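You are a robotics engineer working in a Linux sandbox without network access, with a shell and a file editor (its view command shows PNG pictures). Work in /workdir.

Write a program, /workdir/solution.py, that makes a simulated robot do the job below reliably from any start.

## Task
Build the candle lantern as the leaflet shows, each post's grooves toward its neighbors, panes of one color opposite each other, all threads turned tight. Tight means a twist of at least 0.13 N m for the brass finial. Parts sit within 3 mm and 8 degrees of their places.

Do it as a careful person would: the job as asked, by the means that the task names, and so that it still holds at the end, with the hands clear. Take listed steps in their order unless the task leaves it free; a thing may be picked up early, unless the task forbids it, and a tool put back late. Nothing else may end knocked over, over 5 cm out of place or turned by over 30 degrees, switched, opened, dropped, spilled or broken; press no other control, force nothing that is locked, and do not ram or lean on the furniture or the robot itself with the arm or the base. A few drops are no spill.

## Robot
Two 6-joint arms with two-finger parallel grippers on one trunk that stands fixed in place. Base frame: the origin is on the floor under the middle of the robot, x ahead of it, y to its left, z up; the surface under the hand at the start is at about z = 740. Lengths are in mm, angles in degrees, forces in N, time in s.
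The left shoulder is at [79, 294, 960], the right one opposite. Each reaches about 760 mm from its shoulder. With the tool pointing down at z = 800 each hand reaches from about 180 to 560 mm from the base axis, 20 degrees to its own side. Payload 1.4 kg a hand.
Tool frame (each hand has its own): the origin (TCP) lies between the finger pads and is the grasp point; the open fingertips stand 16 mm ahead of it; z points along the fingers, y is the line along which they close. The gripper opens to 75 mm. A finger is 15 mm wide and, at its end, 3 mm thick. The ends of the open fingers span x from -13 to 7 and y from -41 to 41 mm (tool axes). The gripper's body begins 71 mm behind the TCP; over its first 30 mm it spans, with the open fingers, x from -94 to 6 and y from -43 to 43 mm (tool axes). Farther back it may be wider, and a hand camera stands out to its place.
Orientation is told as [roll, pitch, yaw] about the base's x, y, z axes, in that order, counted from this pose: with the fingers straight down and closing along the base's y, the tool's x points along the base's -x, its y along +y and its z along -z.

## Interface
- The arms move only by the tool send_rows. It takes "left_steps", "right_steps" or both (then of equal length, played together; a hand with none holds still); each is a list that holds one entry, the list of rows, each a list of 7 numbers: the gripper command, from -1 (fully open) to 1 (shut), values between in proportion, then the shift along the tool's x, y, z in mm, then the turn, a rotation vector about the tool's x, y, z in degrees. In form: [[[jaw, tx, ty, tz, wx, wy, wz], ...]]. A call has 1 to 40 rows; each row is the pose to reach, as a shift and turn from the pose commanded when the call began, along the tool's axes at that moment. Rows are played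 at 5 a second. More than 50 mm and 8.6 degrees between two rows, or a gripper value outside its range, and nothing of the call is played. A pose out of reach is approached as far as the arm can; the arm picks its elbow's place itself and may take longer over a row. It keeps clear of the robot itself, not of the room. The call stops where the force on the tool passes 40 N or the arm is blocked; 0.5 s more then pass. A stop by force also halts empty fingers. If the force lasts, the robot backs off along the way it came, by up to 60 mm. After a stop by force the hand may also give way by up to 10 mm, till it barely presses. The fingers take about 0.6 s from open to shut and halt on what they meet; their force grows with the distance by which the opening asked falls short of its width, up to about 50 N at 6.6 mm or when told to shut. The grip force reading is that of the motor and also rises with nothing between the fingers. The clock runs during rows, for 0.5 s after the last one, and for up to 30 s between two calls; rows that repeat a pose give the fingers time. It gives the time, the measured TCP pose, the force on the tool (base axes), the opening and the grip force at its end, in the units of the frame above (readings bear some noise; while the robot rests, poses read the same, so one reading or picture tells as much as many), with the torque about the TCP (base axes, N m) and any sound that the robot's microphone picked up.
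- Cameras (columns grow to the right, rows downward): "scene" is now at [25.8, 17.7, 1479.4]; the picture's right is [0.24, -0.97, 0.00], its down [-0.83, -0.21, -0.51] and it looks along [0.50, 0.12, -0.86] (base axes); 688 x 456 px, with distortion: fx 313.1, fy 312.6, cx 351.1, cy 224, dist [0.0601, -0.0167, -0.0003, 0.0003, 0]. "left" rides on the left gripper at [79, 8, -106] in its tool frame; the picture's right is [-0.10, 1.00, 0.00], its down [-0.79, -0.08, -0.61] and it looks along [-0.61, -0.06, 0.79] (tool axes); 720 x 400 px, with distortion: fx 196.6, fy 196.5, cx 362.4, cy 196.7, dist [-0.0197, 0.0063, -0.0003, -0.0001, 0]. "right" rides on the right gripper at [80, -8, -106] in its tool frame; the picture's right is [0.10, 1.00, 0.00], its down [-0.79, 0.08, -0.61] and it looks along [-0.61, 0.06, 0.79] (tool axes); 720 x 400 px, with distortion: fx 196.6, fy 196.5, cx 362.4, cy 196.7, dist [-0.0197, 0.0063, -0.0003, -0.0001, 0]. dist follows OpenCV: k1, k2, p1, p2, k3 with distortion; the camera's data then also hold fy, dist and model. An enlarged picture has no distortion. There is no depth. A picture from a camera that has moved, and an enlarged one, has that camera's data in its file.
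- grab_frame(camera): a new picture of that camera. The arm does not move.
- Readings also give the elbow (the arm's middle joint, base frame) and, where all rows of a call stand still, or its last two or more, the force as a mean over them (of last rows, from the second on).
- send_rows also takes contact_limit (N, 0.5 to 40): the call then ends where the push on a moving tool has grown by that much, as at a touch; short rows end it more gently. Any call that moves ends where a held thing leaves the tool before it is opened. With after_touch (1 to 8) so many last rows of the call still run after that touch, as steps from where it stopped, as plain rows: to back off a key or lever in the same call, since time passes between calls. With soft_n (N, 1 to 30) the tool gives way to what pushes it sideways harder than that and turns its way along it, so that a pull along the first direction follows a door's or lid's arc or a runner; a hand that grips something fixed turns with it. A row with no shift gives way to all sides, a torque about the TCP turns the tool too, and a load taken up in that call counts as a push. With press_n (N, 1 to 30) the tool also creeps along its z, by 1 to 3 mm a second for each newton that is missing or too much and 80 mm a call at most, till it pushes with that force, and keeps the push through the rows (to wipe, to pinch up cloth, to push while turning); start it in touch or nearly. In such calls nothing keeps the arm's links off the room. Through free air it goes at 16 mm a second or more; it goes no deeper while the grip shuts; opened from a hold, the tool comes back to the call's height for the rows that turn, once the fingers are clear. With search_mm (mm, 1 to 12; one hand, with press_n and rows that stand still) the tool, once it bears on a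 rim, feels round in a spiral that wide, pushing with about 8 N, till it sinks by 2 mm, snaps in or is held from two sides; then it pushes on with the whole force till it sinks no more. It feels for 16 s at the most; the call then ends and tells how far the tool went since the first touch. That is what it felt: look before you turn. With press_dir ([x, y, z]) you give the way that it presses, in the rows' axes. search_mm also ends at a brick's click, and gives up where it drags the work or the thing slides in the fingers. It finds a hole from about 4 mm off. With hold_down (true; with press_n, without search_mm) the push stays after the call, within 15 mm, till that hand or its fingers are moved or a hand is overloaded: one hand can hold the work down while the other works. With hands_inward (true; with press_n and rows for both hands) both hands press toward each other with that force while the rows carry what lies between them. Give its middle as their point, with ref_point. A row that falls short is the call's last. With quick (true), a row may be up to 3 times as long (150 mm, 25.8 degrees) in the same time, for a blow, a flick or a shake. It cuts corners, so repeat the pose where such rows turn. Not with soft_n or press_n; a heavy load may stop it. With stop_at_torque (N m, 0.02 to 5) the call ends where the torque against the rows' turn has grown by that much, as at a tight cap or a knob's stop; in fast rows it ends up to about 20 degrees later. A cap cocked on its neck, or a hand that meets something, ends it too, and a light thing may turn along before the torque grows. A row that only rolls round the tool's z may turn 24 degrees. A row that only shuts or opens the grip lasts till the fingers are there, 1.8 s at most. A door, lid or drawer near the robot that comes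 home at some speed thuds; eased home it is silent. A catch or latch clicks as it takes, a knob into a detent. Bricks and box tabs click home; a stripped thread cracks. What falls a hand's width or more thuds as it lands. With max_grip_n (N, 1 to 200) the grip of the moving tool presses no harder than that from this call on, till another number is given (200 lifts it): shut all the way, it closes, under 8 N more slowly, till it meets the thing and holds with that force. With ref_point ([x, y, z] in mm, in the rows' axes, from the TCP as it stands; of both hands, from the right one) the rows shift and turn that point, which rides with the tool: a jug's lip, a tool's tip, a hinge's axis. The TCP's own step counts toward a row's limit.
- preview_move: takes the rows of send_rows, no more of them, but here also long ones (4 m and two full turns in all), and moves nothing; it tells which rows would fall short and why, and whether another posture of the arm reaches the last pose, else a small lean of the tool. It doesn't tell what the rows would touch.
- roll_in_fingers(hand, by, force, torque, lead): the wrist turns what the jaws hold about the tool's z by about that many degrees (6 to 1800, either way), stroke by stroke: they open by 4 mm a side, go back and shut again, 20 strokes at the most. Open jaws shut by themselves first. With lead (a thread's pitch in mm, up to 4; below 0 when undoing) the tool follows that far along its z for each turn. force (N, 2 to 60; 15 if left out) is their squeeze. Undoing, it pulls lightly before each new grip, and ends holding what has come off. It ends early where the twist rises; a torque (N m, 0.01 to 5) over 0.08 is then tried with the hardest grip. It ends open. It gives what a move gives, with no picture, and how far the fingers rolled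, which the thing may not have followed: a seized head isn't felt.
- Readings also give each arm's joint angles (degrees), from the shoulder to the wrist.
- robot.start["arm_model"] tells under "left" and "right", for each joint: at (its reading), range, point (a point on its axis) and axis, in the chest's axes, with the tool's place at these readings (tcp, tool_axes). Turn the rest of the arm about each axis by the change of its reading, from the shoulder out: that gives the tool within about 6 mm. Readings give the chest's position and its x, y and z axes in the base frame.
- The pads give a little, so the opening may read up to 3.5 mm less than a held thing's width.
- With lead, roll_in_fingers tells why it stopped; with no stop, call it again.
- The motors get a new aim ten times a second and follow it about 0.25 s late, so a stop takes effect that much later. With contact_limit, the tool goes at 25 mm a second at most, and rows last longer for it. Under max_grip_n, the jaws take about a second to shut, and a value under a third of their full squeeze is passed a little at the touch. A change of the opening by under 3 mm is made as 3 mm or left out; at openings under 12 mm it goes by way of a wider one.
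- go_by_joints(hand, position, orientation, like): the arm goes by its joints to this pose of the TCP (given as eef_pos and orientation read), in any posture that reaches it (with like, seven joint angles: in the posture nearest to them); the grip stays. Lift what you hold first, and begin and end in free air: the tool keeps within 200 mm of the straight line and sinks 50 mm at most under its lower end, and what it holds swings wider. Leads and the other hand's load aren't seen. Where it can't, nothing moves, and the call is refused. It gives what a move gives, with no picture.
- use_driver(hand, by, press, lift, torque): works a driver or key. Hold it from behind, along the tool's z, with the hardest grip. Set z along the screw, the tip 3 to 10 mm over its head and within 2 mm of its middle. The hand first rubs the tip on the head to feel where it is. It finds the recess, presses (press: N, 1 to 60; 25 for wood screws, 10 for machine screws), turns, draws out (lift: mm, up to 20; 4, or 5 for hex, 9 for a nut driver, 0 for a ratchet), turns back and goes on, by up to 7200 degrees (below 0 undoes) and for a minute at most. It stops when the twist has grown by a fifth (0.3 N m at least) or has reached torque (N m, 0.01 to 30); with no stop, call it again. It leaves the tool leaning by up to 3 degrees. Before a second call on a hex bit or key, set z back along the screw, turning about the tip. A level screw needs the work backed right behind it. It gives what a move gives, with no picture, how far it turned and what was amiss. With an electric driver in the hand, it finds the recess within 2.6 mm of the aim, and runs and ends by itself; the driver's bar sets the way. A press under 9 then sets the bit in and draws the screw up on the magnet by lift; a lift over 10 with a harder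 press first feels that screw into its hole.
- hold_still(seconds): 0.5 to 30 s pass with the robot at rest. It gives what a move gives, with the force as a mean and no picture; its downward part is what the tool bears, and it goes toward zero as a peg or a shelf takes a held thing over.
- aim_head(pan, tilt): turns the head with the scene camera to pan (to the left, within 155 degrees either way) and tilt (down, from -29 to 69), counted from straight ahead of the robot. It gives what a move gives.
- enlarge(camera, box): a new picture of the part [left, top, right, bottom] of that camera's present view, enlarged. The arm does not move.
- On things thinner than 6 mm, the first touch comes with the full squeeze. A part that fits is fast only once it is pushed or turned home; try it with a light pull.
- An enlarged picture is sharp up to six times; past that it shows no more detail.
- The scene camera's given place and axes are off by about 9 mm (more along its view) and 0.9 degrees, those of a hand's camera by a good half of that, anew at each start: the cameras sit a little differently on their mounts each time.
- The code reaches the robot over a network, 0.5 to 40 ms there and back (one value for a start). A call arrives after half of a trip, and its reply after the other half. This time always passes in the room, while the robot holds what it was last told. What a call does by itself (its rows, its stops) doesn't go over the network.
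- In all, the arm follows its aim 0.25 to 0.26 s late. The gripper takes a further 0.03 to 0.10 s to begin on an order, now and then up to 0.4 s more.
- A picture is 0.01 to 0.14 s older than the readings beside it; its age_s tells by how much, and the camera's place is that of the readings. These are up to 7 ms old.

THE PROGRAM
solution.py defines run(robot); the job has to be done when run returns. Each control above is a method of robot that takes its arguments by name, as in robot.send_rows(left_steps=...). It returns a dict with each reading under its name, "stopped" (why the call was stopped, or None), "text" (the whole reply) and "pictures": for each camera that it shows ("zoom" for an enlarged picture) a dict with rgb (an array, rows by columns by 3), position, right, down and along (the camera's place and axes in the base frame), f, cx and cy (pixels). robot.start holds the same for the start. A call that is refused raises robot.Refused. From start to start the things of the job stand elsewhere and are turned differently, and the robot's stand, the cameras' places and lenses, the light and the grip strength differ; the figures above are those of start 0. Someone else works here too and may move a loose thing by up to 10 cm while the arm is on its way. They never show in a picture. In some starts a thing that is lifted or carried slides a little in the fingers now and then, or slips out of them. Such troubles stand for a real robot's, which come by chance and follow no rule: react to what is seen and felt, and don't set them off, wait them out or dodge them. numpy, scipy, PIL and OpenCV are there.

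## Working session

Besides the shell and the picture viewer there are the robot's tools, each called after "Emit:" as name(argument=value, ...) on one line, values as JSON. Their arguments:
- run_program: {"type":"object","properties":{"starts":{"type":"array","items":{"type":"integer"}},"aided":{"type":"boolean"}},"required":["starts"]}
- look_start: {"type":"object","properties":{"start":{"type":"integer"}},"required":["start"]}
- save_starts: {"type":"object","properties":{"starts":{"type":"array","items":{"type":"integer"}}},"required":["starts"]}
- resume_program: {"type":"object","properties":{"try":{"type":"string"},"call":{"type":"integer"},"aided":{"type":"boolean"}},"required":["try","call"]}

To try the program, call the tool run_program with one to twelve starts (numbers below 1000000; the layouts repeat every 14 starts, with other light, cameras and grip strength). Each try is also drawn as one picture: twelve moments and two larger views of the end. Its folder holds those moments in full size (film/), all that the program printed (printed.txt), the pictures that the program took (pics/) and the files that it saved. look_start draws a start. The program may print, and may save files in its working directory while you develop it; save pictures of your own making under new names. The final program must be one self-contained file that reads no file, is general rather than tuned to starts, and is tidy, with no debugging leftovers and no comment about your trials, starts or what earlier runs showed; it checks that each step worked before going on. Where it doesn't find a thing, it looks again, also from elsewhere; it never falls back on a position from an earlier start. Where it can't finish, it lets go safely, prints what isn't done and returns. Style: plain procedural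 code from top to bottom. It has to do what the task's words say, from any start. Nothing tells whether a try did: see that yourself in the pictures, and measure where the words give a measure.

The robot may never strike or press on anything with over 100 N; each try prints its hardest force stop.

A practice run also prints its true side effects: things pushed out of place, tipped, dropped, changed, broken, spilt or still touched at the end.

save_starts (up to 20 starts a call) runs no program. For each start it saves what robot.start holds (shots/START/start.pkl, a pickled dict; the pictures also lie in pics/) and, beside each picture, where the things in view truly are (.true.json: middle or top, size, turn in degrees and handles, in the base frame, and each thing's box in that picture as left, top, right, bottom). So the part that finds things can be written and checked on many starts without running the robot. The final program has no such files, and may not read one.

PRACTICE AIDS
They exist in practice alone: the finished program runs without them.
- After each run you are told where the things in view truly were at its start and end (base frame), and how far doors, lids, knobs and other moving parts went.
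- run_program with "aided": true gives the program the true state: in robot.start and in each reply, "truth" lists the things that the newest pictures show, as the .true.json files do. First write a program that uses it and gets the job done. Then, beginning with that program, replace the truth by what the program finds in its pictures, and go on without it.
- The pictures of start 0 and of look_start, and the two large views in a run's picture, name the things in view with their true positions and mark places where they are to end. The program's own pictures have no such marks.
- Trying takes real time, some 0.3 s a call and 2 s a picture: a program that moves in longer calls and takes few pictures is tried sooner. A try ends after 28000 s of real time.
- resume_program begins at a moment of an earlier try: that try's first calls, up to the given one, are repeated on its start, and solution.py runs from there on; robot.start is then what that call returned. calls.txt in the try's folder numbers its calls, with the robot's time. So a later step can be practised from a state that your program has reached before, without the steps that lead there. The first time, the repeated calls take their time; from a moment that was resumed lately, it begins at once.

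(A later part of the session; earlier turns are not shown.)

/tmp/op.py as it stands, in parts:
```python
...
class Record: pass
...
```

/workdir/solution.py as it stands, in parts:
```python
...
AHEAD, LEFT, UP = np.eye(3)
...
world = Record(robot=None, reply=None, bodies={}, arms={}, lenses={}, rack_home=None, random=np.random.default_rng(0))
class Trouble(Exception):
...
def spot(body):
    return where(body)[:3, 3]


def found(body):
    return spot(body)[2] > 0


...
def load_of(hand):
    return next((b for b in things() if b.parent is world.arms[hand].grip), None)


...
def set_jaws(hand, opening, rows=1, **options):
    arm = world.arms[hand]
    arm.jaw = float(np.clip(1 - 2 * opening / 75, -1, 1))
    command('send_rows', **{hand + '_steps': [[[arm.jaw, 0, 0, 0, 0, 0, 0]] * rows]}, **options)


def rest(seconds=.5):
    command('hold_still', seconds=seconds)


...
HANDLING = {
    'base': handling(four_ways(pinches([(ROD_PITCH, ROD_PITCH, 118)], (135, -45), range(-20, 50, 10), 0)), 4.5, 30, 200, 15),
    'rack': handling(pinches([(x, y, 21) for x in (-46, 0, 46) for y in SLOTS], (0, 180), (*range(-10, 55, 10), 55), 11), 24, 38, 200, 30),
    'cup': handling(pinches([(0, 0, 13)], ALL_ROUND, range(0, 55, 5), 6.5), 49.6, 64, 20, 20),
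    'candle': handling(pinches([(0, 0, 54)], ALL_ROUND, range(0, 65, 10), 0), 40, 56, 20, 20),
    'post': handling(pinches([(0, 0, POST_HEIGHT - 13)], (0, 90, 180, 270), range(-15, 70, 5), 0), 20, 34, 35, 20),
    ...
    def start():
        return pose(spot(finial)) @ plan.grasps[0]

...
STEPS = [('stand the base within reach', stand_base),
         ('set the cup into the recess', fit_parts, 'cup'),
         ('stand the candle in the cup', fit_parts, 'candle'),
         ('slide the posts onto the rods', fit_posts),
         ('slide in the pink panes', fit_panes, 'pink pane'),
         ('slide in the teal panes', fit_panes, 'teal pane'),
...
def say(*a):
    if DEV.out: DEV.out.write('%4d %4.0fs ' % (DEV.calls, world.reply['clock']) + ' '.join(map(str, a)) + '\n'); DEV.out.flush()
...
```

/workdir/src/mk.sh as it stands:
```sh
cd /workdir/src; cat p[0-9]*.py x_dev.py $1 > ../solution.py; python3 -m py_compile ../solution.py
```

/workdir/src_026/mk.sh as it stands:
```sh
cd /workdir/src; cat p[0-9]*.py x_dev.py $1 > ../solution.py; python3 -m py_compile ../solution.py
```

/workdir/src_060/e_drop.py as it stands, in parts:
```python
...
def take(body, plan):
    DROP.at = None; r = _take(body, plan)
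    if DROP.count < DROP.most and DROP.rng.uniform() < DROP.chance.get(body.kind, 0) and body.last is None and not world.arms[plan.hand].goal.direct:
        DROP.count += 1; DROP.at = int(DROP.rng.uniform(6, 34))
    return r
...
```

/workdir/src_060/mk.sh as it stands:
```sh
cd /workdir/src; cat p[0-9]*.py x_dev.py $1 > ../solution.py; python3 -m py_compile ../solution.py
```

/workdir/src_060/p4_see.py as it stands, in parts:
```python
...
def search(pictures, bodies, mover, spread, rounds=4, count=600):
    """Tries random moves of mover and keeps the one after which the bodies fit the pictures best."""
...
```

```bash
cd /workdir/runs; python3 - <<'E'
import glob,re
for f in sorted(glob.glob('0[2-6]*_start*/trace.txt')):
    L=open(f).read().splitlines(); take=None; drop=-99; last=None; n=0
    for l in L:
        p=l.split()
        if len(p)<3 or not p[0].isdigit(): continue
        c,t=int(p[0]),float(p[1][:-1])
        if p[2]=='take' and 'width' in l: take=(c,t); n+=1
        if p[2]=='carry' and 'tilt' in l: last=' '.join(p[3:6])
        if p[2]=='DROP': drop=c
        if 'left the tool' in l and p[2]=='STOP' and c-drop>4 and take:
            print(f.split('/')[0],'carry#%d'%n,last,'t=%d'%t,'dt=%d'%(t-take[1]),'calls',c-take[0],re.search(r'row \d+',l).group(0) if 'row' in l else '')
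E
```

```text
026_start58 carry#4 candle left tilt t=258 dt=2 calls 1 row 8
026_start58 carry#18 finial 0 right t=1014 dt=5 calls 2 row 8
026_start60 carry#3 cup left tilt t=189 dt=2 calls 1 row 6
026_start60 carry#6 post 2 right t=324 dt=4 calls 2 row 4
026_start60 carry#7 post 1 right t=426 dt=52 calls 36 row 20
026_start61 carry#4 cup right tilt t=248 dt=2 calls 1 row 6
026_start62 carry#6 post 0 left t=353 dt=4 calls 2 row 6
026_start64 carry#4 candle left tilt t=254 dt=5 calls 2 row 6
026_start64 carry#13 pane 1 left t=667 dt=7 calls 2 row 20
027_start73 carry#5 finial 0 left t=356 dt=4 calls 2 row 5
027_start73 carry#13 candle right tilt t=1299 dt=3 calls 1 row 11
027_start74 carry#10 candle right tilt t=618 dt=3 calls 1 row 13
027_start76 carry#7 post 3 left t=525 dt=3 calls 1 row 9
027_start77 carry#3 post 0 right t=376 dt=4 calls 2 row 7
027_start78 carry#6 post 0 right t=417 dt=3 calls 2 row 6
027_start79 carry#9 finial 1 right t=1021 dt=2 calls 1 row 9
045_start85 carry#1 frame right tilt t=136 dt=4 calls 2 row 5
045_start85 carry#7 post 3 right t=430 dt=4 calls 2 row 7
045_start87 carry#23 finial 1 right t=1150 dt=3 calls 2 row 4
045_start87 carry#25 finial 1 right t=1306 dt=9 calls 4 row 1
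045_start94 carry#5 post 3 right t=293 dt=2 calls 1 row 7
048_start102 carry#2 frame right tilt t=201 dt=8 calls 3 row 3
048_start108 carry#2 base left tilt t=158 dt=6 calls 2 row 14
050_start110 carry#15 pane 1 left t=818 dt=3 calls 2 row 7
050_start114 carry#9 post 3 right t=627 dt=7 calls 7 row 5
050_start114 carry#11 pane 1 left t=754 dt=7 calls 7 row 4
050_start116 carry#2 base left tilt t=165 dt=5 calls 2 row 6
050_start118 carry#6 post 2 right t=356 dt=7 calls 7 row 7
057_start121 carry#5 post 3 right t=332 dt=7 calls 7 row 5
057_start122 carry#4 candle left tilt t=243 dt=4 calls 2 row 4
057_start122 carry#8 post 3 left t=471 dt=2 calls 1 row 8
057_start127 carry#6 post 2 right t=377 dt=7 calls 7 row 3
057_start130 carry#20 finial 2 left t=1590 dt=2 calls 1 row 5
060_start133 carry#14 frame right tilt t=948 dt=4 calls 2 row 8
060_start134 carry#19 finial 2 right t=1077 dt=5 calls 2 row 9
060_start138 carry#15 finial 0 right t=921 dt=4 calls 2 row 8
```

```bash
cd /workdir/src; cat p8x_push.py p8y_pane.py
```

```text
# ---------------------------------------------------------------- pushing parts that cannot be gripped

FINGERTIPS = at_height(rectangle(5.5, 2.8, -.5), 16)
PUSHING = (tool(np.zeros(3), ALL_ROUND[::2, None, None], np.arange(0., 61, 15)[:, None])
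           @ pose(axes=about(AHEAD, np.array([0., 20, -20])))).reshape(-1, 4, 4)
SKIM = 1.3


def floor_room(bodies):
    """A map of how far each square mm of the table is from these bodies; negative within them."""
    taken = (relief(bodies) > TABLE).astype(np.uint8)
    return cv2.distanceTransform(1 - taken, cv2.DIST_L2, 3) - cv2.distanceTransform(taken, cv2.DIST_L2, 3)


def awkwardness(points):
    """A cost for places on the table that are hard to reach, or near its edge."""
    beyond = np.maximum(np.abs(distance_to_arms(points) - 380) - 130, 0) + np.maximum(250 - points[..., 0], 0)
    return beyond / 40 + np.maximum(45 - room_on_table(points), 0) / 5


def plan_push(body, points):
    """The best hand and its poses for leading the shut fingertips through these points; None if there is no way."""
    tips = apply(PUSHING, FINGERTIPS)
    lowest = tips[..., 2:] < tips[..., 2:].min(1, keepdims=True) + .5
    paths = pose(points - ((tips * lowest).sum(1) / lowest.sum(1))[:, None]) @ PUSHING[:, None]
    hover, best = max(top_of(host_of(body)) - points[0, 2], 20) + 30, None
    whole = np.concatenate([raised(paths[:, :1], hover * np.array([1, .6, .3, 0])), paths[:, :0:-2], raised(paths[:, -1:], hover * np.array([.5, 1]))], 1)
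    for hand in SIDE:
        mover, before, after = hand_bulk(hand, 0), surroundings(hand, [], []), surroundings(hand, [body], [])
        costs = strain(hand, whole) + (180 - lean_of(PUSHING)) / 30
        for g in np.argsort(costs)[:60]:
            if costs[g] >= (best.cost if best else np.inf):
                break
            joints = joints_for(hand, raised(whole[g], 3))
            gap = min(clearance(hand, joints[:4], mover, before, 10).min(), clearance(hand, joints[4:], mover, after, 10).min())
            if gap > 2 and costs[g] + (10 - gap) / 5 < (best.cost if best else np.inf):
                best = Record(hand=hand, path=paths[g], hover=hover, on_table=points[0, 2] < TABLE + 3, cost=costs[g] + (10 - gap) / 5)
    return best


def touch_down(hand, body, T):
    """Lowers the fingertips from above until they touch the table, which they should in the pose T. Gives the error."""
    slide_to(hand, raised(T, 35))
    if feel_way(hand, raised(T, 8), 5, 6) > 3 or feel_way(hand, raised(T, -6), 1.5, 3) > 9.5:
        raise Trouble('something is in the way of the fingers at the %s' % body.name, body)
    return hand_pose(hand)[2, 3] - T[2, 3]


def push(body, plan, move):
    """Pushes a part with the shut fingertips, by which it should make this move, and looks where it has got to."""
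    hand, planned = plan.hand, middle_of(body.kind, where(body))
    park(OTHER[hand])
    set_jaws(hand, 0, max_grip_n=20)
    travel(hand, joints_for(hand, raised(plan.path[0], plan.hover)))
    look(hand, body)
    path = pose(middle_of(body.kind, where(body)) - planned) @ plan.path
    if plan.on_table:
        path = raised(path, touch_down(hand, body, raised(path[0], -SKIM)))
    else:
        reach_down(hand, body, path[0], plan.hover)
    stopped = play(hand, joints_for(hand, np.concatenate([path[:1]] + [between(a, b, 5) for a, b in zip(path, path[1:])])), contact_limit=8)
    slide_to(hand, pose(3 * unit((path[-2] - path[-1])[:3, 3])) @ aim_of(hand))
    slide_to(hand, raised(aim_of(hand), plan.hover), 10)
    body.local = move @ body.local
    if lies_flat(body) and not stopped:
        with suppress(Trouble):
            return look(hand, body)
    lose(body)
    if not inspect(body, body.last):
        raise Trouble('the %s is not where it was pushed' % body.name)


def nudge(body):
    """Pushes a part straight out into the open, off whatever it lies on. Gives whether there was a way."""
    others, options = standing_but([body]), []
    heights, room = relief(others), floor_room(others)
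    skin, middle, steps = skin_points([body]), middle_of(body.kind, where(body)), np.arange(0., 160, 5)
    for way in about(UP, ALL_ROUND) @ AHEAD:
        moved = skin + steps[:, None, None] * way
        clashes = (moved[..., 2] < on_map(heights, moved) - 4).sum(1)
        costs = steps / 120 + awkwardness(middle + steps[:, None] * way) + (40 - np.clip(on_map(room, moved).min(1), -25, 40)) / 12
        costs += 100 * (np.maximum.accumulate(clashes) > clashes[0] + 2) + 100 * (steps < 25)
        rolling = body.fallen * (body.kind in ROUND) * (1 - abs(where(body)[:3, 2] @ way))
        distance, across = steps[costs.argmin()], np.cross(UP, way)
        for aside in np.linspace(-.7, .7, 5) * np.abs((skin - middle) @ across).max():
            strip = skin[np.abs((skin - middle) @ across - aside) < 5]
            if costs.min() < 100 and len(strip):
                points = middle + aside * across + way * (((strip - middle) @ way).min() + np.linspace(-13, distance - 4, 9)[:, None])
                points[:, 2] = max(on_map(heights, points).max() + SKIM, strip[:, 2].min() - 4)
                if points[0, 2] < strip[:, 2].max() - 3:
                    options.append((costs.min() + abs(aside) / 25 + rolling + world.random.uniform(), points, pose(distance * way)))
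    for _, points, move in sorted(options, key=lambda option: option[0])[:40]:
        plan = plan_push(body, points)
        if plan:
            push(body, plan, move)
            return True
    return False


# ---------------------------------------------------------------- raising a pane that lies flat
# Such a pane is too wide for the fingers. It is pushed to a side of the lantern and tipped up against that.
# Points on the table are complex numbers here, and so are turns.

WALLS = np.concatenate([QUARTERS @ pose((x, 70, 0)) for x in (-30, 0, 30)])
PANE_RIM = line_points(rim(rectangle(44.5, PANE_HEIGHT / 2), 0), 14)[0] @ (1, 1j, 0)
PANE_RIM = np.append(PANE_RIM, rectangle(44.5, PANE_HEIGHT / 2) @ (1, 1j))


def edge_pushes():
    """How a pane shifts and turns, step by step, when it is pushed at points of its edge, and the way of the fingertips."""
    points = np.append(np.linspace(-34, 34, 5) - .5j * PANE_HEIGHT, np.linspace(-49j, 49j, 5) - 44.5)
    points, inward = np.append(points, -points).repeat(3)[:, None], np.repeat([1j, 1, -1j, -1], 15)[:, None]
    ways = inward * np.exp(1j * np.radians(np.tile((-12, 0, 12), 20)))[:, None]
    rates, steps = (points.conj() * ways).imag / np.abs(PANE_RIM).max() ** 2, np.arange(12., 109, 12)
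    shifts, turns = np.cumsum(12 * ways * np.exp(1j * rates * (steps - 6)), 1), np.exp(1j * rates * steps)
    return Record(shifts=shifts, turns=turns, tips=np.hstack([points - 13 * inward, points - 4 * inward, shifts + turns * (points - 4 * inward)]))


EDGE_PUSHES = edge_pushes()


def as_points(numbers, height=0.):
    return np.stack([numbers.real, numbers.imag, np.full(np.shape(numbers), TABLE + height)], -1)


def as_numbers(T):
    """The middle of a pane that lies in the pose T, and the direction of its width."""
    return middle_of(PANES[0], T) @ (1, 1j, 0), T[:3, 2] @ (-1j, 1, 0)


def tipping(wall, axes, angles, press):
    """Poses of the shut hand, turned as axes, that tip a pane up against a wall. They aim too near the wall by press."""
    tips, angles = FINGERTIPS @ axes.T, np.radians(angles)
    tip = tips[(tips @ (LEFT + UP)).argmin()]
    height, reach = tip[2] - tips[:, 2].min() + .8, PANE_HEIGHT - 1 - 2.5 * np.sin(angles)
    points = np.column_stack([0 * angles, reach * np.cos(angles) + (5 - height) * np.sin(angles) - press,
                              reach * np.sin(angles) + height * np.cos(angles)])
    return wall @ pose(points - tip, axes)


def tipping_plans(ignore):
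    """For each place at the lantern where a pane can be tipped up, the best hand and how that is turned."""
    turns = [(about(AHEAD, -14) @ tool(np.zeros(3), yaw + aside, tilt)[:3, :3], abs(aside) / 40 + tilt / 40)
             for yaw in (0, 180) for aside in (0, 25, -25) for tilt in (0, 15, 30, 45)]
    plans, room = {}, floor_room(standing_but(ignore))
    for hand in SIDE:
        mover, around = hand_bulk(hand, 0), surroundings(hand, ignore, [])
        for k, wall in enumerate(where(world.bodies['base']) @ WALLS):
            middle, turn = as_numbers(wall @ pose((0, PANE_HEIGHT / 2 + 12, 0)) @ FLAT)
            if on_map(room, as_points(middle + turn * PANE_RIM)).min() < 2 or room_on_table(as_points(middle + 75j * turn)) < 3:
                continue
            for axes, cost in turns:
                path = tipping(wall, axes, np.linspace(0, 90, 7), 0)
                path = np.concatenate([raised(pose(28 * wall[:3, 1]) @ path[0], np.array([50, 3])), path[1:], raised(path[-1:], 40)])
                cost += strain(hand, path)
                if cost < (plans[k].cost if k in plans else np.inf):
                    gap = clearance(hand, joints_for(hand, path), mover, around, 12).min()
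                    cost += (12 - gap) ** 2 / 100 if gap > 1 else np.inf
                    if cost < (plans[k].cost if k in plans else np.inf):
                        plans[k] = Record(hand=hand, axes=axes, wall=WALLS[k], middle=middle, turn=turn, cost=cost)
    return list(plans.values())


def misfit(plan, middle, turn):
    """How far a pane lies from where it can be tipped up, along the wall, across it and in its turn; up to 1 will do."""
    shift = (middle - plan.middle) / plan.turn
    return np.abs([shift.real / 18, shift.imag / 13, np.degrees(np.angle((turn / plan.turn) ** 2)) / 2 / 10])


def push_routes(pane, plans):
    """Searches for a few pushes in a row that bring a pane to a wall. Gives the first ones of such routes, best first."""
    room, (middle, turn) = floor_room(standing_but([pane])), as_numbers(where(pane))
    margin = min(on_map(room, as_points(middle + turn * PANE_RIM)).min(), 6)
    shape, totals = EDGE_PUSHES.shifts.shape, np.full(EDGE_PUSHES.shifts.size, np.inf)

    def onward(states):
        middles, turns, costs, firsts = states.T[..., None, None]
        tips = as_points(middles + turns * EDGE_PUSHES.tips)
        middles, turns = middles + turns * EDGE_PUSHES.shifts, turns * EDGE_PUSHES.turns
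        gaps = on_map(room, as_points(middles[..., None] + turns[..., None] * PANE_RIM)).min(-1)
        cramped = np.maximum(14 - on_map(room, tips), 0) + 100 * (room_on_table(tips) < 3) * (np.arange(shape[1] + 2) == 0)
        steps = .06 + np.maximum(margin - gaps, 0) / 2 + awkwardness(as_points(middles)) / 6 + cramped[..., 2:] / 8
        costs = costs + 1 + cramped[..., :1] / 2 + np.cumsum(steps + 100 * (np.abs(np.angle(EDGE_PUSHES.turns)) > .8), -1)
        firsts = np.where(firsts.real < 0, np.arange(totals.size).reshape(shape), firsts)
        states = np.stack([middles, turns, costs, firsts], -1).reshape(-1, 4)
        return states[states[:, 2].real < 25]

    states = np.array([(middle, turn, 0, -1)])
    for _ in range(6):
        states = piecewise(onward, states, 40)
        middles, turns, costs, firsts = *states.T[:2], states[:, 2].real, states[:, 3].real.astype(int)
        hopes = np.full(len(states), np.inf)
        for plan in plans:
            miss = misfit(plan, middles, turns)
            np.minimum.at(totals, firsts, np.where(miss.max(0) < .7, costs + plan.cost + miss.mean(0), np.inf))
            hopes = np.minimum(hopes, costs + plan.cost + length(miss.T) / 4)
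        order = np.argsort(hopes)[:20000]
        cells = np.round([middles.real / 16, middles.imag / 16, np.angle(turns ** 2) * 3]).T[order]
        states = states[order[np.sort(np.unique(cells, axis=0, return_index=True)[1])[:400]]]
        if np.isfinite(totals).sum() > 20:
            break
    return [np.unravel_index(k, shape) for k in np.argsort(totals)[:min(np.isfinite(totals).sum(), 25)]]


def push_toward_wall(pane, plans):
    """Gives whether there was a way."""
    middle, turn = as_numbers(where(pane))
    for kind, step in push_routes(pane, plans):
        plan = plan_push(pane, as_points(middle + turn * EDGE_PUSHES.tips[kind, :step + 3], SKIM))
        if plan:
            end = upright(as_points(middle + turn * EDGE_PUSHES.shifts[kind, step]), np.degrees(np.angle(EDGE_PUSHES.turns[kind, step])))
            push(pane, plan, end @ pose(-as_points(middle)))
            return True
    return False


def tip_up(pane, plan):
    """Pushes the far end of a pane with a fingertip: first against the wall, then up until the pane stands."""
    hand, base = plan.hand, world.bodies['base']

    def wall():
        T = where(base) @ plan.wall
        return T @ pose((middle_of(pane.kind, inverse(T) @ where(pane))[0], 0, 0))

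    def behind():
        return tipping(wall(), plan.axes, [0], PANE_HEIGHT / 2 - middle_of(pane.kind, inverse(wall()) @ where(pane))[1] - 10)[0]

    def follow(poses):
        if play(hand, joints_for(hand, raised(poses, height)), 25):
            raise Trouble('the %s cannot be tipped up' % pane.name, pane)

    park(OTHER[hand])
    set_jaws(hand, 0, max_grip_n=20)
    travel(hand, joints_for(hand, raised(behind(), 50)))
    look(hand, base)
    look(hand, pane)
    height = touch_down(hand, pane, behind()) + 1.2
    angles = np.concatenate([[0, 0, .5, 1.5], np.arange(3, 71, 2.5)])
    arc = tipping(wall(), plan.axes, angles, 13 - angles / 12)
    follow(np.concatenate([behind()[None], between(behind(), arc[0], 3), arc]))
    pane.local = wall() @ pose((0, 2.5, 0), about(AHEAD, -15))
    look(hand, base)
    follow(tipping(wall(), plan.axes, np.arange(78, 90.1, 1), 0))
    slide_to(hand, raised(aim_of(hand), 45), 3)
    pane.local = wall() @ pose((0, 3, 0))
    lose(pane)
    if not inspect(pane, pane.last) or lean_of(where(pane)) > 80:
        raise Trouble('the %s did not stand up' % pane.name)


def raise_pane(pane):
    """Takes the next step toward standing a flat pane up: clears its way, pushes it or tips it. Gives whether there was one."""
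    light = [b for b in things(*ROUND, 'frame') if found(b) and b.parent is None]
    plans, (middle, turn) = tipping_plans([pane] + light), as_numbers(where(pane))
    if not plans:
        return False
    nearest = min(plans, key=lambda plan: plan.cost + abs(plan.middle - middle) / 100)
    lane = as_points(np.append(np.linspace(middle, nearest.middle, 12), nearest.middle + 30j * nearest.turn))
    if any(length(footprint(b, where(b))[:, None, :2] - lane[:, :2]).min() < 75 and set_aside(b, lane) for b in light):
        return True
    plans = tipping_plans([pane])
    ready = [plan for plan in plans if misfit(plan, middle, turn).max() < 1]
    if ready:
        tip_up(pane, min(ready, key=lambda plan: plan.cost))
    return bool(ready or plans and push_toward_wall(pane, plans))
```

```bash
cd /workdir/src; cat > e_drop.py <<'E'
# practice: let go of loads at random moments, timed like the real slips
DROP = Record(at=None, rng=None, limit=3900, count=0, most=7, misses=0, chance={'base': .2, 'cup': .3, 'candle': .3, 'post': .3, 'pink pane': .35, 'teal pane': .35, 'frame': .3, 'finial': .35})
_play = play
def play(hand, joints, give=10., **options):
    load = load_of(hand)
    if load and DROP.at is not None and not np.isnan(joints).any():
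        n = int((DROP.at - world.reply['clock']) / .2)
        if n < len(joints):
            if n > 0 and _play(hand, joints[:n], give, **options): DROP.at = None; return 'stopped'
            DROP.at = None; say('DROP', load.name, spot(load)); set_jaws(hand, HANDLING[load.kind].width + 9, 2); set_jaws(hand, 0, 1); rest(); return 'the held thing left the tool'
    return _play(hand, joints, give, **options)
_take = take
def take(body, plan):
    DROP.at = None; r = _take(body, plan)
    if DROP.count < DROP.most and DROP.rng.uniform() < DROP.chance.get(body.kind, 0) * (1 if body.last is None else .3) and not world.arms[plan.hand].goal.direct:
        DROP.count += 1; DROP.at = world.reply['clock'] + DROP.rng.uniform(1.2, 8.5)
    return r
_persist = persist
def persist(step, *a):
    try: _persist(step, *a)
    except Trouble as t: say('GAVE UP', t); raise
_regroup = regroup
def regroup(s):
    if time.time() - DEV.t0 > DROP.limit: raise KeyError('time')
    _regroup(s)
_need = need
def need(b):
    DROP.misses += not found(b)
    if DROP.misses > 3: raise KeyError('lost')
    return _need(b)
_carry = carry
def carry(*a):
    if time.time() - DEV.t0 > DROP.limit: raise KeyError('time')
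    DROP.misses = 0; _carry(*a)
_begin = begin
def begin(robot):
    _begin(robot); seed = int(abs(sum(robot.start['left_eef_pos']) + 3 * sum(robot.start['right_eef_pos'])) * 10); DROP.rng = np.random.default_rng(seed)
    STEPS.pop()
E
sh mk.sh e_drop.py; python3 -c "
import ast;ast.parse(open('/workdir/solution.py').read())"
```

```text
(no output)
```

Emit:
run_program(starts=[143,144,145,146,147,148,149,150,151,152])

```text
start 143: the program ran to its end; ended at 1491 s after 1128 calls; force stops 0; side effects: none; picture: runs/061_start143/film.png
truly, at the start (base frame, mm): lantern base middle [509.0, 213.0, 820.0], turned -77.0 degrees; grooved post middle [548.0, 8.0, 814.0], turned -88.0 degrees; grooved post middle [550.0, -42.0, 814.0], turned -88.0 degrees; grooved post middle [552.0, -92.0, 814.0], turned -88.0 degrees; grooved post middle [554.0, -142.0, 814.0], turned -88.0 degrees; candle cup middle [292.0, 303.0, 749.0], turned -80.0 degrees; pillar candle middle [336.0, 212.0, 774.0], turned 8.0 degrees; pink pane middle [466.0, 407.0, 808.0], turned -79.0 degrees; teal pane middle [554.0, 424.0, 808.0], turned -79.0 degrees; pink pane middle [515.0, 416.0, 808.0], turned -79.0 degrees; teal pane middle [603.0, 434.0, 808.0], turned -79.0 degrees; top frame middle [415.0, -46.0, 745.0], turned -90.0 degrees; brass finial middle [297.0, -108.0, 752.0], turned 146.0 degrees; brass finial middle [622.0, -32.0, 752.0], turned 122.0 degrees; brass finial middle [280.0, 67.0, 752.0], turned -166.0 degrees; brass finial middle [459.0, -191.0, 752.0], turned -170.0 degrees
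truly, at the end (base frame, mm): lantern base middle [321.0, 9.0, 820.0], turned -90.0 degrees; grooved post middle [271.0, 58.0, 818.0], turned -92.0 degrees; grooved post middle [372.0, -41.0, 818.0], turned 89.0 degrees; grooved post middle [371.0, 59.0, 818.0], turned -180.0 degrees; grooved post middle [271.0, -42.0, 818.0], turned 0.0 degrees; candle cup middle [321.0, 9.0, 765.0], turned -126.0 degrees; pillar candle middle [321.0, 9.0, 794.0], turned -51.0 degrees; pink pane middle [271.0, 8.0, 820.0], turned 90.0 degrees; teal pane middle [321.0, 58.0, 820.0], turned -180.0 degrees; pink pane middle [371.0, 9.0, 820.0], turned 90.0 degrees; top frame middle [322.0, 9.0, 885.0], turned -180.0 degrees; brass finial middle [372.0, -41.0, 907.0], turned 130.0 degrees; brass finial middle [272.0, -42.0, 907.0], turned 89.0 degrees; brass finial middle [371.0, 59.0, 907.0], turned -148.0 degrees; brass finial middle [271.0, 58.0, 907.0], turned -66.0 degrees
Trying again: the candle slipped out of the fingers
Trying again: the candle slipped out of the fingers
Trying again: a pose is out of reach
Trying again: the pane 3 slipped out of the fingers
Trying again: the finial 0 slipped out of the fingers

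start 144: the program ran to its end; ended at 503 s after 383 calls; force stops 0; side effects: none; picture: runs/061_start144/film.png
truly, at the start (base frame, mm): lantern base middle [572.0, 217.0, 820.0], turned -98.0 degrees; grooved post middle [498.0, 55.0, 814.0], turned -99.0 degrees; grooved post middle [490.0, 6.0, 814.0], turned -99.0 degrees; grooved post middle [482.0, -44.0, 814.0], turned -99.0 degrees; grooved post middle [475.0, -93.0, 814.0], turned -99.0 degrees; candle cup middle [394.0, 228.0, 749.0], turned 153.0 degrees; pillar candle middle [395.0, 352.0, 774.0], turned -137.0 degrees; pink pane middle [468.0, 434.0, 808.0], turned -91.0 degrees; teal pane middle [558.0, 432.0, 808.0], turned -91.0 degrees; pink pane middle [518.0, 433.0, 808.0], turned -91.0 degrees; teal pane middle [608.0, 431.0, 808.0], turned -91.0 degrees; top frame middle [337.0, -47.0, 745.0], turned -100.0 degrees; brass finial middle [486.0, -163.0, 752.0], turned 43.0 degrees; brass finial middle [386.0, -275.0, 752.0], turned -130.0 degrees; brass finial middle [592.0, 104.0, 752.0], turned 13.0 degrees; brass finial middle [446.0, 127.0, 752.0], turned 101.0 degrees
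truly, at the end (base frame, mm): lantern base middle [316.0, 0.0, 820.0], turned -89.0 degrees; grooved post middle [498.0, 55.0, 814.0], turned -99.0 degrees; grooved post middle [490.0, 6.0, 814.0], turned -99.0 degrees; grooved post middle [482.0, -44.0, 814.0], turned -99.0 degrees; grooved post middle [475.0, -93.0, 814.0], turned -99.0 degrees; candle cup middle [411.0, 18.0, 749.0], turned 128.0 degrees; pillar candle middle [395.0, 352.0, 774.0], turned -137.0 degrees; pink pane middle [468.0, 434.0, 808.0], turned -91.0 degrees; teal pane middle [558.0, 432.0, 808.0], turned -91.0 degrees; pink pane middle [518.0, 433.0, 808.0], turned -91.0 degrees; teal pane middle [608.0, 431.0, 808.0], turned -91.0 degrees; top frame middle [562.0, -326.0, 745.0], turned 140.0 degrees; brass finial middle [486.0, -163.0, 752.0], turned 43.0 degrees; brass finial middle [386.0, -275.0, 752.0], turned -130.0 degrees; brass finial middle [592.0, 104.0, 752.0], turned 13.0 degrees; brass finial middle [446.0, 127.0, 752.0], turned 101.0 degrees
Trying again: the base slipped out of the fingers
Trying again: the left arm was stopped: it fell short
Trying again: the cup slipped out of the fingers
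Trying again: no free way for the right arm
Trying again: no free way for the right arm
Trying again: no free way for the right arm
Trying again: no free way for the right arm
Trying again: no free way for the right arm
Trying again: no free way for the right arm
Trying again: no free way for the right arm
Trying again: no free way for the right arm
Trying again: no free way for the right arm
Trying again: no free way for the right arm
Giving up: no free way for the right arm. Not done: set the cup into the recess; stand the candle in the cup; slide the posts onto the rods; slide in the pink panes; slide in the teal panes; put the rack back; lay on the top frame; put on the finials.

start 145: the program ran to its end; ended at 937 s after 613 calls; force stops 0; side effects: lantern post on the floor; picture: runs/061_start145/film.png
truly, at the start (base frame, mm): lantern base middle [539.0, 126.0, 820.0], turned -104.0 degrees; grooved post middle [578.0, -19.0, 814.0], turned -120.0 degrees; grooved post middle [553.0, -62.0, 814.0], turned -120.0 degrees; grooved post middle [527.0, -105.0, 814.0], turned -120.0 degrees; grooved post middle [502.0, -149.0, 814.0], turned -120.0 degrees; candle cup middle [452.0, 261.0, 749.0], turned 74.0 degrees; pillar candle middle [291.0, 350.0, 774.0], turned 137.0 degrees; pink pane middle [409.0, 468.0, 808.0], turned -115.0 degrees; teal pane middle [490.0, 431.0, 808.0], turned -115.0 degrees; pink pane middle [454.0, 447.0, 808.0], turned -115.0 degrees; teal pane middle [536.0, 410.0, 808.0], turned -115.0 degrees; top frame middle [364.0, -27.0, 745.0], turned 3.0 degrees; brass finial middle [400.0, 184.0, 752.0], turned 15.0 degrees; brass finial middle [309.0, 89.0, 752.0], turned 23.0 degrees; brass finial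 middle [349.0, -143.0, 752.0], turned 25.0 degrees; brass finial middle [475.0, -306.0, 752.0], turned 155.0 degrees
truly, at the end (base frame, mm): lantern base middle [306.0, -24.0, 820.0], turned -86.0 degrees; grooved post middle [578.0, -19.0, 814.0], turned -120.0 degrees; grooved post middle [553.0, -63.0, 814.0], turned -120.0 degrees; grooved post middle [291.0, 44.0, 10.0], turned 26.0 degrees; grooved post middle [502.0, -149.0, 814.0], turned -120.0 degrees; candle cup middle [306.0, -24.0, 765.0], turned -2.0 degrees; pillar candle middle [306.0, -25.0, 794.0], turned 35.0 degrees; pink pane middle [409.0, 468.0, 808.0], turned -115.0 degrees; teal pane middle [490.0, 431.0, 808.0], turned -115.0 degrees; pink pane middle [454.0, 447.0, 808.0], turned -115.0 degrees; teal pane middle [536.0, 410.0, 808.0], turned -115.0 degrees; top frame middle [355.0, -240.0, 745.0], turned -55.0 degrees; brass finial middle [400.0, 184.0, 752.0], turned 15.0 degrees; brass finial middle [309.0, 89.0, 752.0], turned 23.0 degrees; brass finial middle [346.0, -140.0, 752.0], turned 24.0 degrees; brass finial middle [475.0, -306.0, 752.0], turned 155.0 degrees
Trying again: the frame slipped out of the fingers
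Trying again: the cup slipped out of the fingers
Trying again: the right arm was stopped: the held thing left the tool
Trying again: the post 2 slipped out of the fingers
Trying again: the robot refused: row 1 steps farther than a row can; nothing moved
Trying again: the robot refused: row 1 steps farther than a row can; nothing moved
Trying again: the robot refused: row 1 steps farther than a row can; nothing moved
Trying again: the robot refused: row 1 steps farther than a row can; nothing moved
Trying again: the robot refused: row 1 steps farther than a row can; nothing moved
Trying again: the robot refused: row 1 steps farther than a row can; nothing moved
Trying again: the robot refused: row 1 steps farther than a row can; nothing moved
Trying again: the robot refused: row 1 steps farther than a row can; nothing moved
Trying again: the robot refused: row 1 steps farther than a row can; nothing moved
Giving up: the robot refused: row 1 steps farther than a row can; nothing moved. Not done: slide the posts onto the rods; slide in the pink panes; slide in the teal panes; put the rack back; lay on the top frame; put on the finials.
The left hand: the robot refused: row 1 steps farther than a row can; nothing moved

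start 146: the program ran to its end; ended at 2193 s after 1642 calls; force stops 0; side effects: lantern candle was dropped, not set down; lantern cup was dropped, not set down; lantern pane was dropped, not set down; picture: runs/061_start146/film.png
truly, at the start (base frame, mm): lantern base middle [385.0, 245.0, 820.0], turned -3.0 degrees; grooved post middle [545.0, -7.0, 814.0], turned -93.0 degrees; grooved post middle [542.0, -57.0, 814.0], turned -93.0 degrees; grooved post middle [540.0, -107.0, 814.0], turned -93.0 degrees; grooved post middle [537.0, -157.0, 814.0], turned -93.0 degrees; candle cup middle [540.0, 168.0, 749.0], turned 8.0 degrees; pillar candle middle [520.0, 303.0, 774.0], turned 137.0 degrees; pink pane middle [356.0, 421.0, 808.0], turned -58.0 degrees; teal pane middle [432.0, 469.0, 808.0], turned -58.0 degrees; pink pane middle [398.0, 448.0, 808.0], turned -58.0 degrees; teal pane middle [474.0, 496.0, 808.0], turned -58.0 degrees; top frame middle [380.0, 42.0, 745.0], turned -119.0 degrees; brass finial middle [471.0, -175.0, 752.0], turned -176.0 degrees; brass finial middle [393.0, -123.0, 752.0], turned -155.0 degrees; brass finial middle [640.0, -149.0, 752.0], turned -151.0 degrees; brass finial middle [537.0, -299.0, 752.0], turned 43.0 degrees
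truly, at the end (base frame, mm): lantern base middle [329.0, -3.0, 820.0], turned -90.0 degrees; grooved post middle [279.0, -54.0, 818.0], turned 2.0 degrees; grooved post middle [379.0, -53.0, 818.0], turned 87.0 degrees; grooved post middle [278.0, 46.0, 818.0], turned -90.0 degrees; grooved post middle [378.0, 47.0, 818.0], turned -180.0 degrees; candle cup middle [328.0, -3.0, 765.0], turned -141.0 degrees; pillar candle middle [328.0, -4.0, 794.0], turned 90.0 degrees; pink pane middle [278.0, -3.0, 820.0], turned -90.0 degrees; teal pane middle [328.0, 46.0, 820.0], turned 0.0 degrees; pink pane middle [378.0, -3.0, 820.0], turned -89.0 degrees; teal pane middle [328.0, -53.0, 820.0], turned 0.0 degrees; top frame middle [330.0, -3.0, 885.0], turned -180.0 degrees; brass finial middle [279.0, 46.0, 907.0], turned -134.0 degrees; brass finial middle [379.0, -53.0, 907.0], turned -94.0 degrees; brass finial middle [279.0, -54.0, 907.0], turned -90.0 degrees; brass finial middle [379.0, 47.0, 907.0], turned 176.0 degrees
Trying again: the cup slipped out of the fingers
Trying again: the left arm was stopped: it fell short
Trying again: the candle slipped out of the fingers
Trying again: the post 2 slipped out of the fingers
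Trying again: the post 3 slipped out of the fingers
Trying again: the post 1 slipped out of the fingers
Trying again: the post 1 faces another way
Trying again: the fingers did not get the post 1
Trying again: the post 1 faces another way
Trying again: the left arm was stopped: the held thing left the tool
Trying again: the pane 2 slipped out of the fingers
Trying again: the pane 3 slipped out of the fingers

start 147: the program ran to its end; ended at 708 s after 453 calls; force stops 0; side effects: none; picture: runs/061_start147/film.png
truly, at the start (base frame, mm): lantern base middle [537.0, 142.0, 820.0], turned 167.0 degrees; grooved post middle [541.0, -66.0, 814.0], turned -90.0 degrees; grooved post middle [541.0, -116.0, 814.0], turned -90.0 degrees; grooved post middle [541.0, -166.0, 814.0], turned -90.0 degrees; grooved post middle [541.0, -216.0, 814.0], turned -90.0 degrees; candle cup middle [392.0, 95.0, 749.0], turned -143.0 degrees; pillar candle middle [353.0, 245.0, 774.0], turned -18.0 degrees; pink pane middle [376.0, 385.0, 808.0], turned -104.0 degrees; teal pane middle [463.0, 363.0, 808.0], turned -104.0 degrees; pink pane middle [424.0, 373.0, 808.0], turned -104.0 degrees; teal pane middle [512.0, 352.0, 808.0], turned -104.0 degrees; top frame middle [367.0, -109.0, 745.0], turned -29.0 degrees; brass finial middle [591.0, -10.0, 752.0], turned 81.0 degrees; brass finial middle [481.0, -351.0, 752.0], turned 77.0 degrees; brass finial middle [638.0, -138.0, 752.0], turned -148.0 degrees; brass finial middle [458.0, -239.0, 752.0], turned 77.0 degrees
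truly, at the end (base frame, mm): lantern base middle [438.0, 234.0, 857.0], turned -175.0 degrees; grooved post middle [541.0, -66.0, 814.0], turned -90.0 degrees; grooved post middle [541.0, -116.0, 814.0], turned -90.0 degrees; grooved post middle [541.0, -166.0, 814.0], turned -90.0 degrees; grooved post middle [541.0, -216.0, 814.0], turned -90.0 degrees; candle cup middle [392.0, 95.0, 749.0], turned -143.0 degrees; pillar candle middle [351.0, 246.0, 774.0], turned -19.0 degrees; pink pane middle [376.0, 385.0, 808.0], turned -104.0 degrees; teal pane middle [462.0, 367.0, 808.0], turned -104.0 degrees; pink pane middle [424.0, 373.0, 808.0], turned -104.0 degrees; teal pane middle [512.0, 352.0, 808.0], turned -104.0 degrees; top frame middle [353.0, -434.0, 745.0], turned 0.0 degrees; brass finial middle [591.0, -10.0, 752.0], turned 81.0 degrees; brass finial middle [481.0, -351.0, 752.0], turned 77.0 degrees; brass finial middle [638.0, -138.0, 752.0], turned -148.0 degrees; brass finial middle [458.0, -239.0, 752.0], turned 77.0 degrees
Trying again: the left arm was stopped: the held thing left the tool
Trying again: the base slipped out of the fingers
Trying again: there is no way to move the base
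Trying again: there is no way to move the base
Trying again: there is no way to move the base
Trying again: there is no way to move the base
Trying again: there is no way to move the base
Trying again: there is no way to move the base
Trying again: there is no way to move the base
Trying again: there is no way to move the base
Trying again: there is no way to move the base
Giving up: there is no way to move the base. Not done: stand the base within reach; set the cup into the recess; stand the candle in the cup; slide the posts onto the rods; slide in the pink panes; slide in the teal panes; put the rack back; lay on the top frame; put on the finials.

start 148: the program ran to its end; ended at 1593 s after 1172 calls; force stops 0; side effects: none; picture: runs/061_start148/film.png
truly, at the start (base frame, mm): lantern base middle [452.0, -3.0, 820.0], turned 28.0 degrees; grooved post middle [484.0, -216.0, 814.0], turned -135.0 degrees; grooved post middle [449.0, -251.0, 814.0], turned -135.0 degrees; grooved post middle [414.0, -286.0, 814.0], turned -135.0 degrees; grooved post middle [378.0, -322.0, 814.0], turned -135.0 degrees; candle cup middle [527.0, 169.0, 749.0], turned -65.0 degrees; pillar candle middle [589.0, 97.0, 774.0], turned -176.0 degrees; pink pane middle [676.0, 180.0, 808.0], turned -137.0 degrees; teal pane middle [737.0, 114.0, 808.0], turned -137.0 degrees; pink pane middle [710.0, 143.0, 808.0], turned -137.0 degrees; teal pane middle [771.0, 77.0, 808.0], turned -137.0 degrees; top frame middle [630.0, -103.0, 745.0], turned -137.0 degrees; brass finial middle [309.0, -297.0, 752.0], turned 71.0 degrees; brass finial middle [354.0, -241.0, 752.0], turned -80.0 degrees; brass finial middle [367.0, -88.0, 752.0], turned 34.0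 degrees; post holder middle [431.0, -269.0, 756.0], turned -135.0 degrees
truly, at the end (base frame, mm): lantern base middle [400.0, -4.0, 820.0], turned -1.0 degrees; grooved post middle [351.0, 46.0, 818.0], turned -92.0 degrees; grooved post middle [350.0, -54.0, 818.0], turned -2.0 degrees; grooved post middle [451.0, 45.0, 818.0], turned 179.0 degrees; grooved post middle [450.0, -55.0, 818.0], turned 90.0 degrees; candle cup middle [401.0, -4.0, 765.0], turned -110.0 degrees; pillar candle middle [401.0, -4.0, 794.0], turned 5.0 degrees; pink pane middle [351.0, -4.0, 820.0], turned 89.0 degrees; teal pane middle [400.0, -55.0, 820.0], turned 179.0 degrees; pink pane middle [450.0, -6.0, 820.0], turned 89.0 degrees; teal pane middle [400.0, 45.0, 820.0], turned 179.0 degrees; top frame middle [422.0, -12.0, 904.0], turned 179.0 degrees; brass finial middle [549.0, -263.0, 752.0], turned -54.0 degrees; brass finial middle [309.0, -297.0, 752.0], turned 71.0 degrees; brass finial middle [354.0, -241.0, 752.0], turned -80.0 degrees; brass finial middle [315.0, -150.0, 752.0], turned -55.0 degrees
Trying again: the candle slipped out of the fingers
Trying again: the post 3 slipped out of the fingers
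Trying again: the left arm was stopped: the held thing left the tool
Trying again: the frame slipped out of the fingers
Trying again: operands could not be broadcast together with shapes (0,3) (0,) 
Trying again: operands could not be broadcast together with shapes (0,3) (0,) 
Trying again: operands could not be broadcast together with shapes (0,3) (0,) 
Trying again: operands could not be broadcast together with shapes (0,3) (0,) 
Trying again: operands could not be broadcast together with shapes (0,3) (0,) 
Trying again: operands could not be broadcast together with shapes (0,3) (0,) 
Trying again: operands could not be broadcast together with shapes (0,3) (0,) 
Trying again: operands could not be broadcast together with shapes (0,3) (0,) 
Trying again: operands could not be broadcast together with shapes (0,3) (0,) 
Trying again: operands could not be broadcast together with shapes (0,3) (0,) 
Giving up: operands could not be broadcast together with shapes (0,3) (0,) . Not done: lay on the top frame; put on the finials.

start 149: the program ran to its end; ended at 2637 s after 1890 calls; force stops 0; side effects: none; picture: runs/061_start149/film.png
truly, at the start (base frame, mm): lantern base middle [524.0, 218.0, 820.0], turned -74.0 degrees; grooved post middle [657.0, 64.0, 814.0], turned -88.0 degrees; grooved post middle [659.0, 14.0, 814.0], turned -88.0 degrees; grooved post middle [660.0, -36.0, 814.0], turned -88.0 degrees; grooved post middle [662.0, -86.0, 814.0], turned -88.0 degrees; candle cup middle [369.0, 228.0, 749.0], turned 46.0 degrees; pillar candle middle [653.0, 266.0, 774.0], turned -115.0 degrees; pink pane middle [444.0, 424.0, 808.0], turned -91.0 degrees; teal pane middle [534.0, 422.0, 808.0], turned -91.0 degrees; pink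 pane middle [494.0, 423.0, 808.0], turned -91.0 degrees; teal pane middle [584.0, 422.0, 808.0], turned -91.0 degrees; top frame middle [411.0, -42.0, 745.0], turned 37.0 degrees; brass finial middle [439.0, -261.0, 752.0], turned 37.0 degrees; brass finial middle [458.0, -206.0, 752.0], turned 67.0 degrees; brass finial middle [562.0, -198.0, 752.0], turned -97.0 degrees; brass finial middle [386.0, -202.0, 752.0], turned -137.0 degrees
truly, at the end (base frame, mm): lantern base middle [364.0, -7.0, 820.0], turned -91.0 degrees; grooved post middle [415.0, 42.0, 818.0], turned 178.0 degrees; grooved post middle [313.0, -55.0, 818.0], turned -1.0 degrees; grooved post middle [412.0, -57.0, 818.0], turned 89.0 degrees; grooved post middle [315.0, 45.0, 818.0], turned -90.0 degrees; candle cup middle [364.0, -6.0, 765.0], turned -15.0 degrees; pillar candle middle [364.0, -8.0, 794.0], turned -157.0 degrees; pink pane middle [364.0, 44.0, 820.0], turned 178.0 degrees; teal pane middle [314.0, -5.0, 820.0], turned 89.0 degrees; pink pane middle [362.0, -56.0, 820.0], turned 179.0 degrees; teal pane middle [413.0, -8.0, 820.0], turned 89.0 degrees; top frame middle [364.0, -6.0, 885.0], turned 89.0 degrees; brass finial middle [315.0, 44.0, 907.0], turned 81.0 degrees; brass finial middle [313.0, -56.0, 907.0], turned 38.0 degrees; brass finial middle [413.0, -58.0, 907.0], turned -38.0 degrees; brass finial middle [415.0, 42.0, 907.0], turned -112.0 degrees
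Trying again: the frame slipped out of the fingers
Trying again: the frame slipped out of the fingers
Trying again: the frame is not where it was
Trying again: the candle slipped out of the fingers
Trying again: the post 0 slipped out of the fingers
Trying again: the post 0 slipped out of the fingers
Trying again: the post 3 slipped out of the fingers
Trying again: the post 2 slipped out of the fingers
Trying again: the post 2 slipped out of the fingers
Trying again: the holder came along with the post 1
Trying again: the holder came along with the post 1
Trying again: the holder came along with the post 1
Trying again: the pane 0 slipped out of the fingers
Trying again: the pane 0 did not stand up
Trying again: the pane 0 sticks
Trying again: the pane 0 sticks
Trying again: the pane 0 sticks
Trying again: the finial 3 slipped out of the fingers

start 150: the program ran to its end; ended at 1344 s after 1001 calls; force stops 0; side effects: none; picture: runs/061_start150/film.png
truly, at the start (base frame, mm): lantern base middle [523.0, 227.0, 820.0], turned -132.0 degrees; grooved post middle [642.0, 71.0, 814.0], turned -86.0 degrees; grooved post middle [646.0, 21.0, 814.0], turned -86.0 degrees; grooved post middle [650.0, -29.0, 814.0], turned -86.0 degrees; grooved post middle [654.0, -78.0, 814.0], turned -86.0 degrees; candle cup middle [636.0, 424.0, 749.0], turned 68.0 degrees; pillar candle middle [301.0, 248.0, 774.0], turned 84.0 degrees; pink pane middle [381.0, 461.0, 808.0], turned -70.0 degrees; teal pane middle [466.0, 492.0, 808.0], turned -70.0 degrees; pink pane middle [428.0, 478.0, 808.0], turned -70.0 degrees; teal pane middle [513.0, 509.0, 808.0], turned -70.0 degrees; top frame middle [387.0, -61.0, 745.0], turned 168.0 degrees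; brass finial middle [553.0, 74.0, 752.0], turned -77.0 degrees; brass finial middle [566.0, -185.0, 752.0], turned 51.0 degrees; brass finial middle [618.0, -169.0, 752.0], turned 171.0 degrees; brass finial middle [493.0, -280.0, 752.0], turned -21.0 degrees
truly, at the end (base frame, mm): lantern base middle [319.0, -10.0, 820.0], turned -180.0 degrees; grooved post middle [369.0, 40.0, 818.0], turned -179.0 degrees; grooved post middle [370.0, -60.0, 818.0], turned 89.0 degrees; grooved post middle [269.0, 39.0, 818.0], turned -90.0 degrees; grooved post middle [270.0, -61.0, 818.0], turned 0.0 degrees; candle cup middle [319.0, -10.0, 765.0], turned -57.0 degrees; pillar candle middle [321.0, -10.0, 794.0], turned -5.0 degrees; pink pane middle [270.0, -11.0, 820.0], turned 90.0 degrees; teal pane middle [318.0, 40.0, 820.0], turned -179.0 degrees; pink pane middle [369.0, -10.0, 820.0], turned 91.0 degrees; teal pane middle [429.0, 137.0, 784.0], turned 145.0 degrees; top frame middle [355.0, -224.0, 745.0], turned -162.0 degrees; brass finial middle [553.0, 74.0, 752.0], turned -77.0 degrees; brass finial middle [566.0, -185.0, 752.0], turned 51.0 degrees; brass finial middle [618.0, -169.0, 752.0], turned 171.0 degrees; brass finial middle [493.0, -280.0, 752.0], turned -21.0 degrees
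Trying again: the cup slipped out of the fingers
Trying again: the pane 2 slipped out of the fingers
Trying again: the pane 3 slipped out of the fingers
Trying again: no free way for the left arm
Trying again: no free way for the left arm
Trying again: no free way for the left arm
Trying again: no free way for the left arm
Trying again: no free way for the left arm
Trying again: no free way for the left arm
Trying again: no free way for the left arm
Trying again: no free way for the left arm
Trying again: no free way for the left arm
Giving up: no free way for the left arm. Not done: slide in the teal panes; put the rack back; lay on the top frame; put on the finials.

start 151: the program ran to its end; ended at 1845 s after 1290 calls; force stops 0; side effects: none; picture: runs/061_start151/film.png
truly, at the start (base frame, mm): lantern base middle [507.0, 20.0, 820.0], turned -2.0 degrees; grooved post middle [573.0, -107.0, 814.0], turned -103.0 degrees; grooved post middle [561.0, -155.0, 814.0], turned -103.0 degrees; grooved post middle [550.0, -204.0, 814.0], turned -103.0 degrees; grooved post middle [539.0, -253.0, 814.0], turned -103.0 degrees; candle cup middle [376.0, 111.0, 749.0], turned -21.0 degrees; pillar candle middle [591.0, 154.0, 774.0], turned 103.0 degrees; pink pane middle [354.0, 264.0, 808.0], turned -86.0 degrees; teal pane middle [444.0, 270.0, 808.0], turned -86.0 degrees; pink pane middle [404.0, 267.0, 808.0], turned -86.0 degrees; teal pane middle [494.0, 273.0, 808.0], turned -86.0 degrees; top frame middle [414.0, -166.0, 745.0], turned -6.0 degrees; brass finial middle [360.0, -14.0, 752.0], turned -110.0 degrees; brass finial middle [524.0, -318.0, 752.0], turned 106.0 degrees; brass finial middle [294.0, -269.0, 752.0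], turned -84.0 degrees; brass finial middle [457.0, -299.0, 752.0], turned -2.0 degrees
truly, at the end (base frame, mm): lantern base middle [315.0, 19.0, 820.0], turned 3.0 degrees; grooved post middle [362.0, 72.0, 818.0], turned -178.0 degrees; grooved post middle [263.0, 66.0, 818.0], turned -87.0 degrees; grooved post middle [368.0, -28.0, 818.0], turned -177.0 degrees; grooved post middle [268.0, -33.0, 818.0], turned 1.0 degrees; candle cup middle [315.0, 20.0, 765.0], turned -113.0 degrees; pillar candle middle [316.0, 20.0, 794.0], turned 91.0 degrees; pink pane middle [266.0, 17.0, 820.0], turned -87.0 degrees; teal pane middle [312.0, 69.0, 820.0], turned 3.0 degrees; pink pane middle [365.0, 22.0, 820.0], turned -87.0 degrees; teal pane middle [317.0, -31.0, 820.0], turned 3.0 degrees; top frame middle [315.0, 20.0, 885.0], turned -87.0 degrees; brass finial middle [368.0, -28.0, 907.0], turned 130.0 degrees; brass finial middle [263.0, 67.0, 907.0], turned 123.0 degrees; brass finial middle [363.0, 72.0, 907.0], turned 28.0 degrees; brass finial middle [268.0, -33.0, 907.0], turned 77.0 degrees
Trying again: the finial 1 slipped out of the fingers
Trying again: the candle slipped out of the fingers
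Trying again: the post 2 slipped out of the fingers
Trying again: the post 2 is not where it was
Trying again: the post 2 slipped out of the fingers
Trying again: the finial 3 slipped out of the fingers
Trying again: the finial 2 is not where it was

start 152: the program ran to its end; ended at 1507 s after 1143 calls; force stops 0; side effects: none; picture: runs/061_start152/film.png
truly, at the start (base frame, mm): lantern base middle [538.0, 110.0, 820.0], turned -97.0 degrees; grooved post middle [536.0, -26.0, 814.0], turned -105.0 degrees; grooved post middle [523.0, -74.0, 814.0], turned -105.0 degrees; grooved post middle [510.0, -123.0, 814.0], turned -105.0 degrees; grooved post middle [497.0, -171.0, 814.0], turned -105.0 degrees; candle cup middle [628.0, 265.0, 749.0], turned -110.0 degrees; pillar candle middle [508.0, 232.0, 774.0], turned -51.0 degrees; pink pane middle [352.0, 385.0, 808.0], turned -89.0 degrees; teal pane middle [442.0, 387.0, 808.0], turned -89.0 degrees; pink pane middle [402.0, 386.0, 808.0], turned -89.0 degrees; teal pane middle [492.0, 388.0, 808.0], turned -89.0 degrees; top frame middle [368.0, 140.0, 745.0], turned 0.0 degrees; brass finial middle [459.0, -293.0, 752.0], turned -135.0 degrees; brass finial middle [399.0, 1.0, 752.0], turned 124.0 degrees; brass finial middle [390.0, -208.0, 752.0], turned 57.0 degrees; brass finial middle [726.0, -100.0, 752.0], turned -170.0 degrees
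truly, at the end (base frame, mm): lantern base middle [346.0, -40.0, 820.0], turned -89.0 degrees; grooved post middle [395.0, 11.0, 818.0], turned 179.0 degrees; grooved post middle [297.0, -90.0, 818.0], turned 1.0 degrees; grooved post middle [397.0, -89.0, 818.0], turned 90.0 degrees; grooved post middle [295.0, 9.0, 818.0], turned -90.0 degrees; candle cup middle [347.0, -40.0, 765.0], turned -169.0 degrees; pillar candle middle [347.0, -40.0, 794.0], turned -94.0 degrees; pink pane middle [296.0, -40.0, 820.0], turned 90.0 degrees; teal pane middle [345.0, 10.0, 820.0], turned -179.0 degrees; pink pane middle [396.0, -40.0, 820.0], turned 91.0 degrees; teal pane middle [346.0, -89.0, 820.0], turned -179.0 degrees; top frame middle [346.0, -40.0, 885.0], turned 1.0 degrees; brass finial middle [397.0, -89.0, 907.0], turned 141.0 degrees; brass finial middle [297.0, -90.0, 907.0], turned 143.0 degrees; brass finial middle [296.0, 10.0, 907.0], turned 99.0 degrees; brass finial middle [396.0, 11.0, 907.0], turned -98.0 degrees
Trying again: the right arm was stopped: the held thing left the tool
Trying again: the post 2 slipped out of the fingers
Trying again: the post 2 slipped out of the fingers
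Trying again: the pane 3 slipped out of the fingers
Trying again: the finial 0 slipped out of the fingers
Trying again: the finial 1 slipped out of the fingers
Trying again: the finial 3 slipped out of the fingers
```

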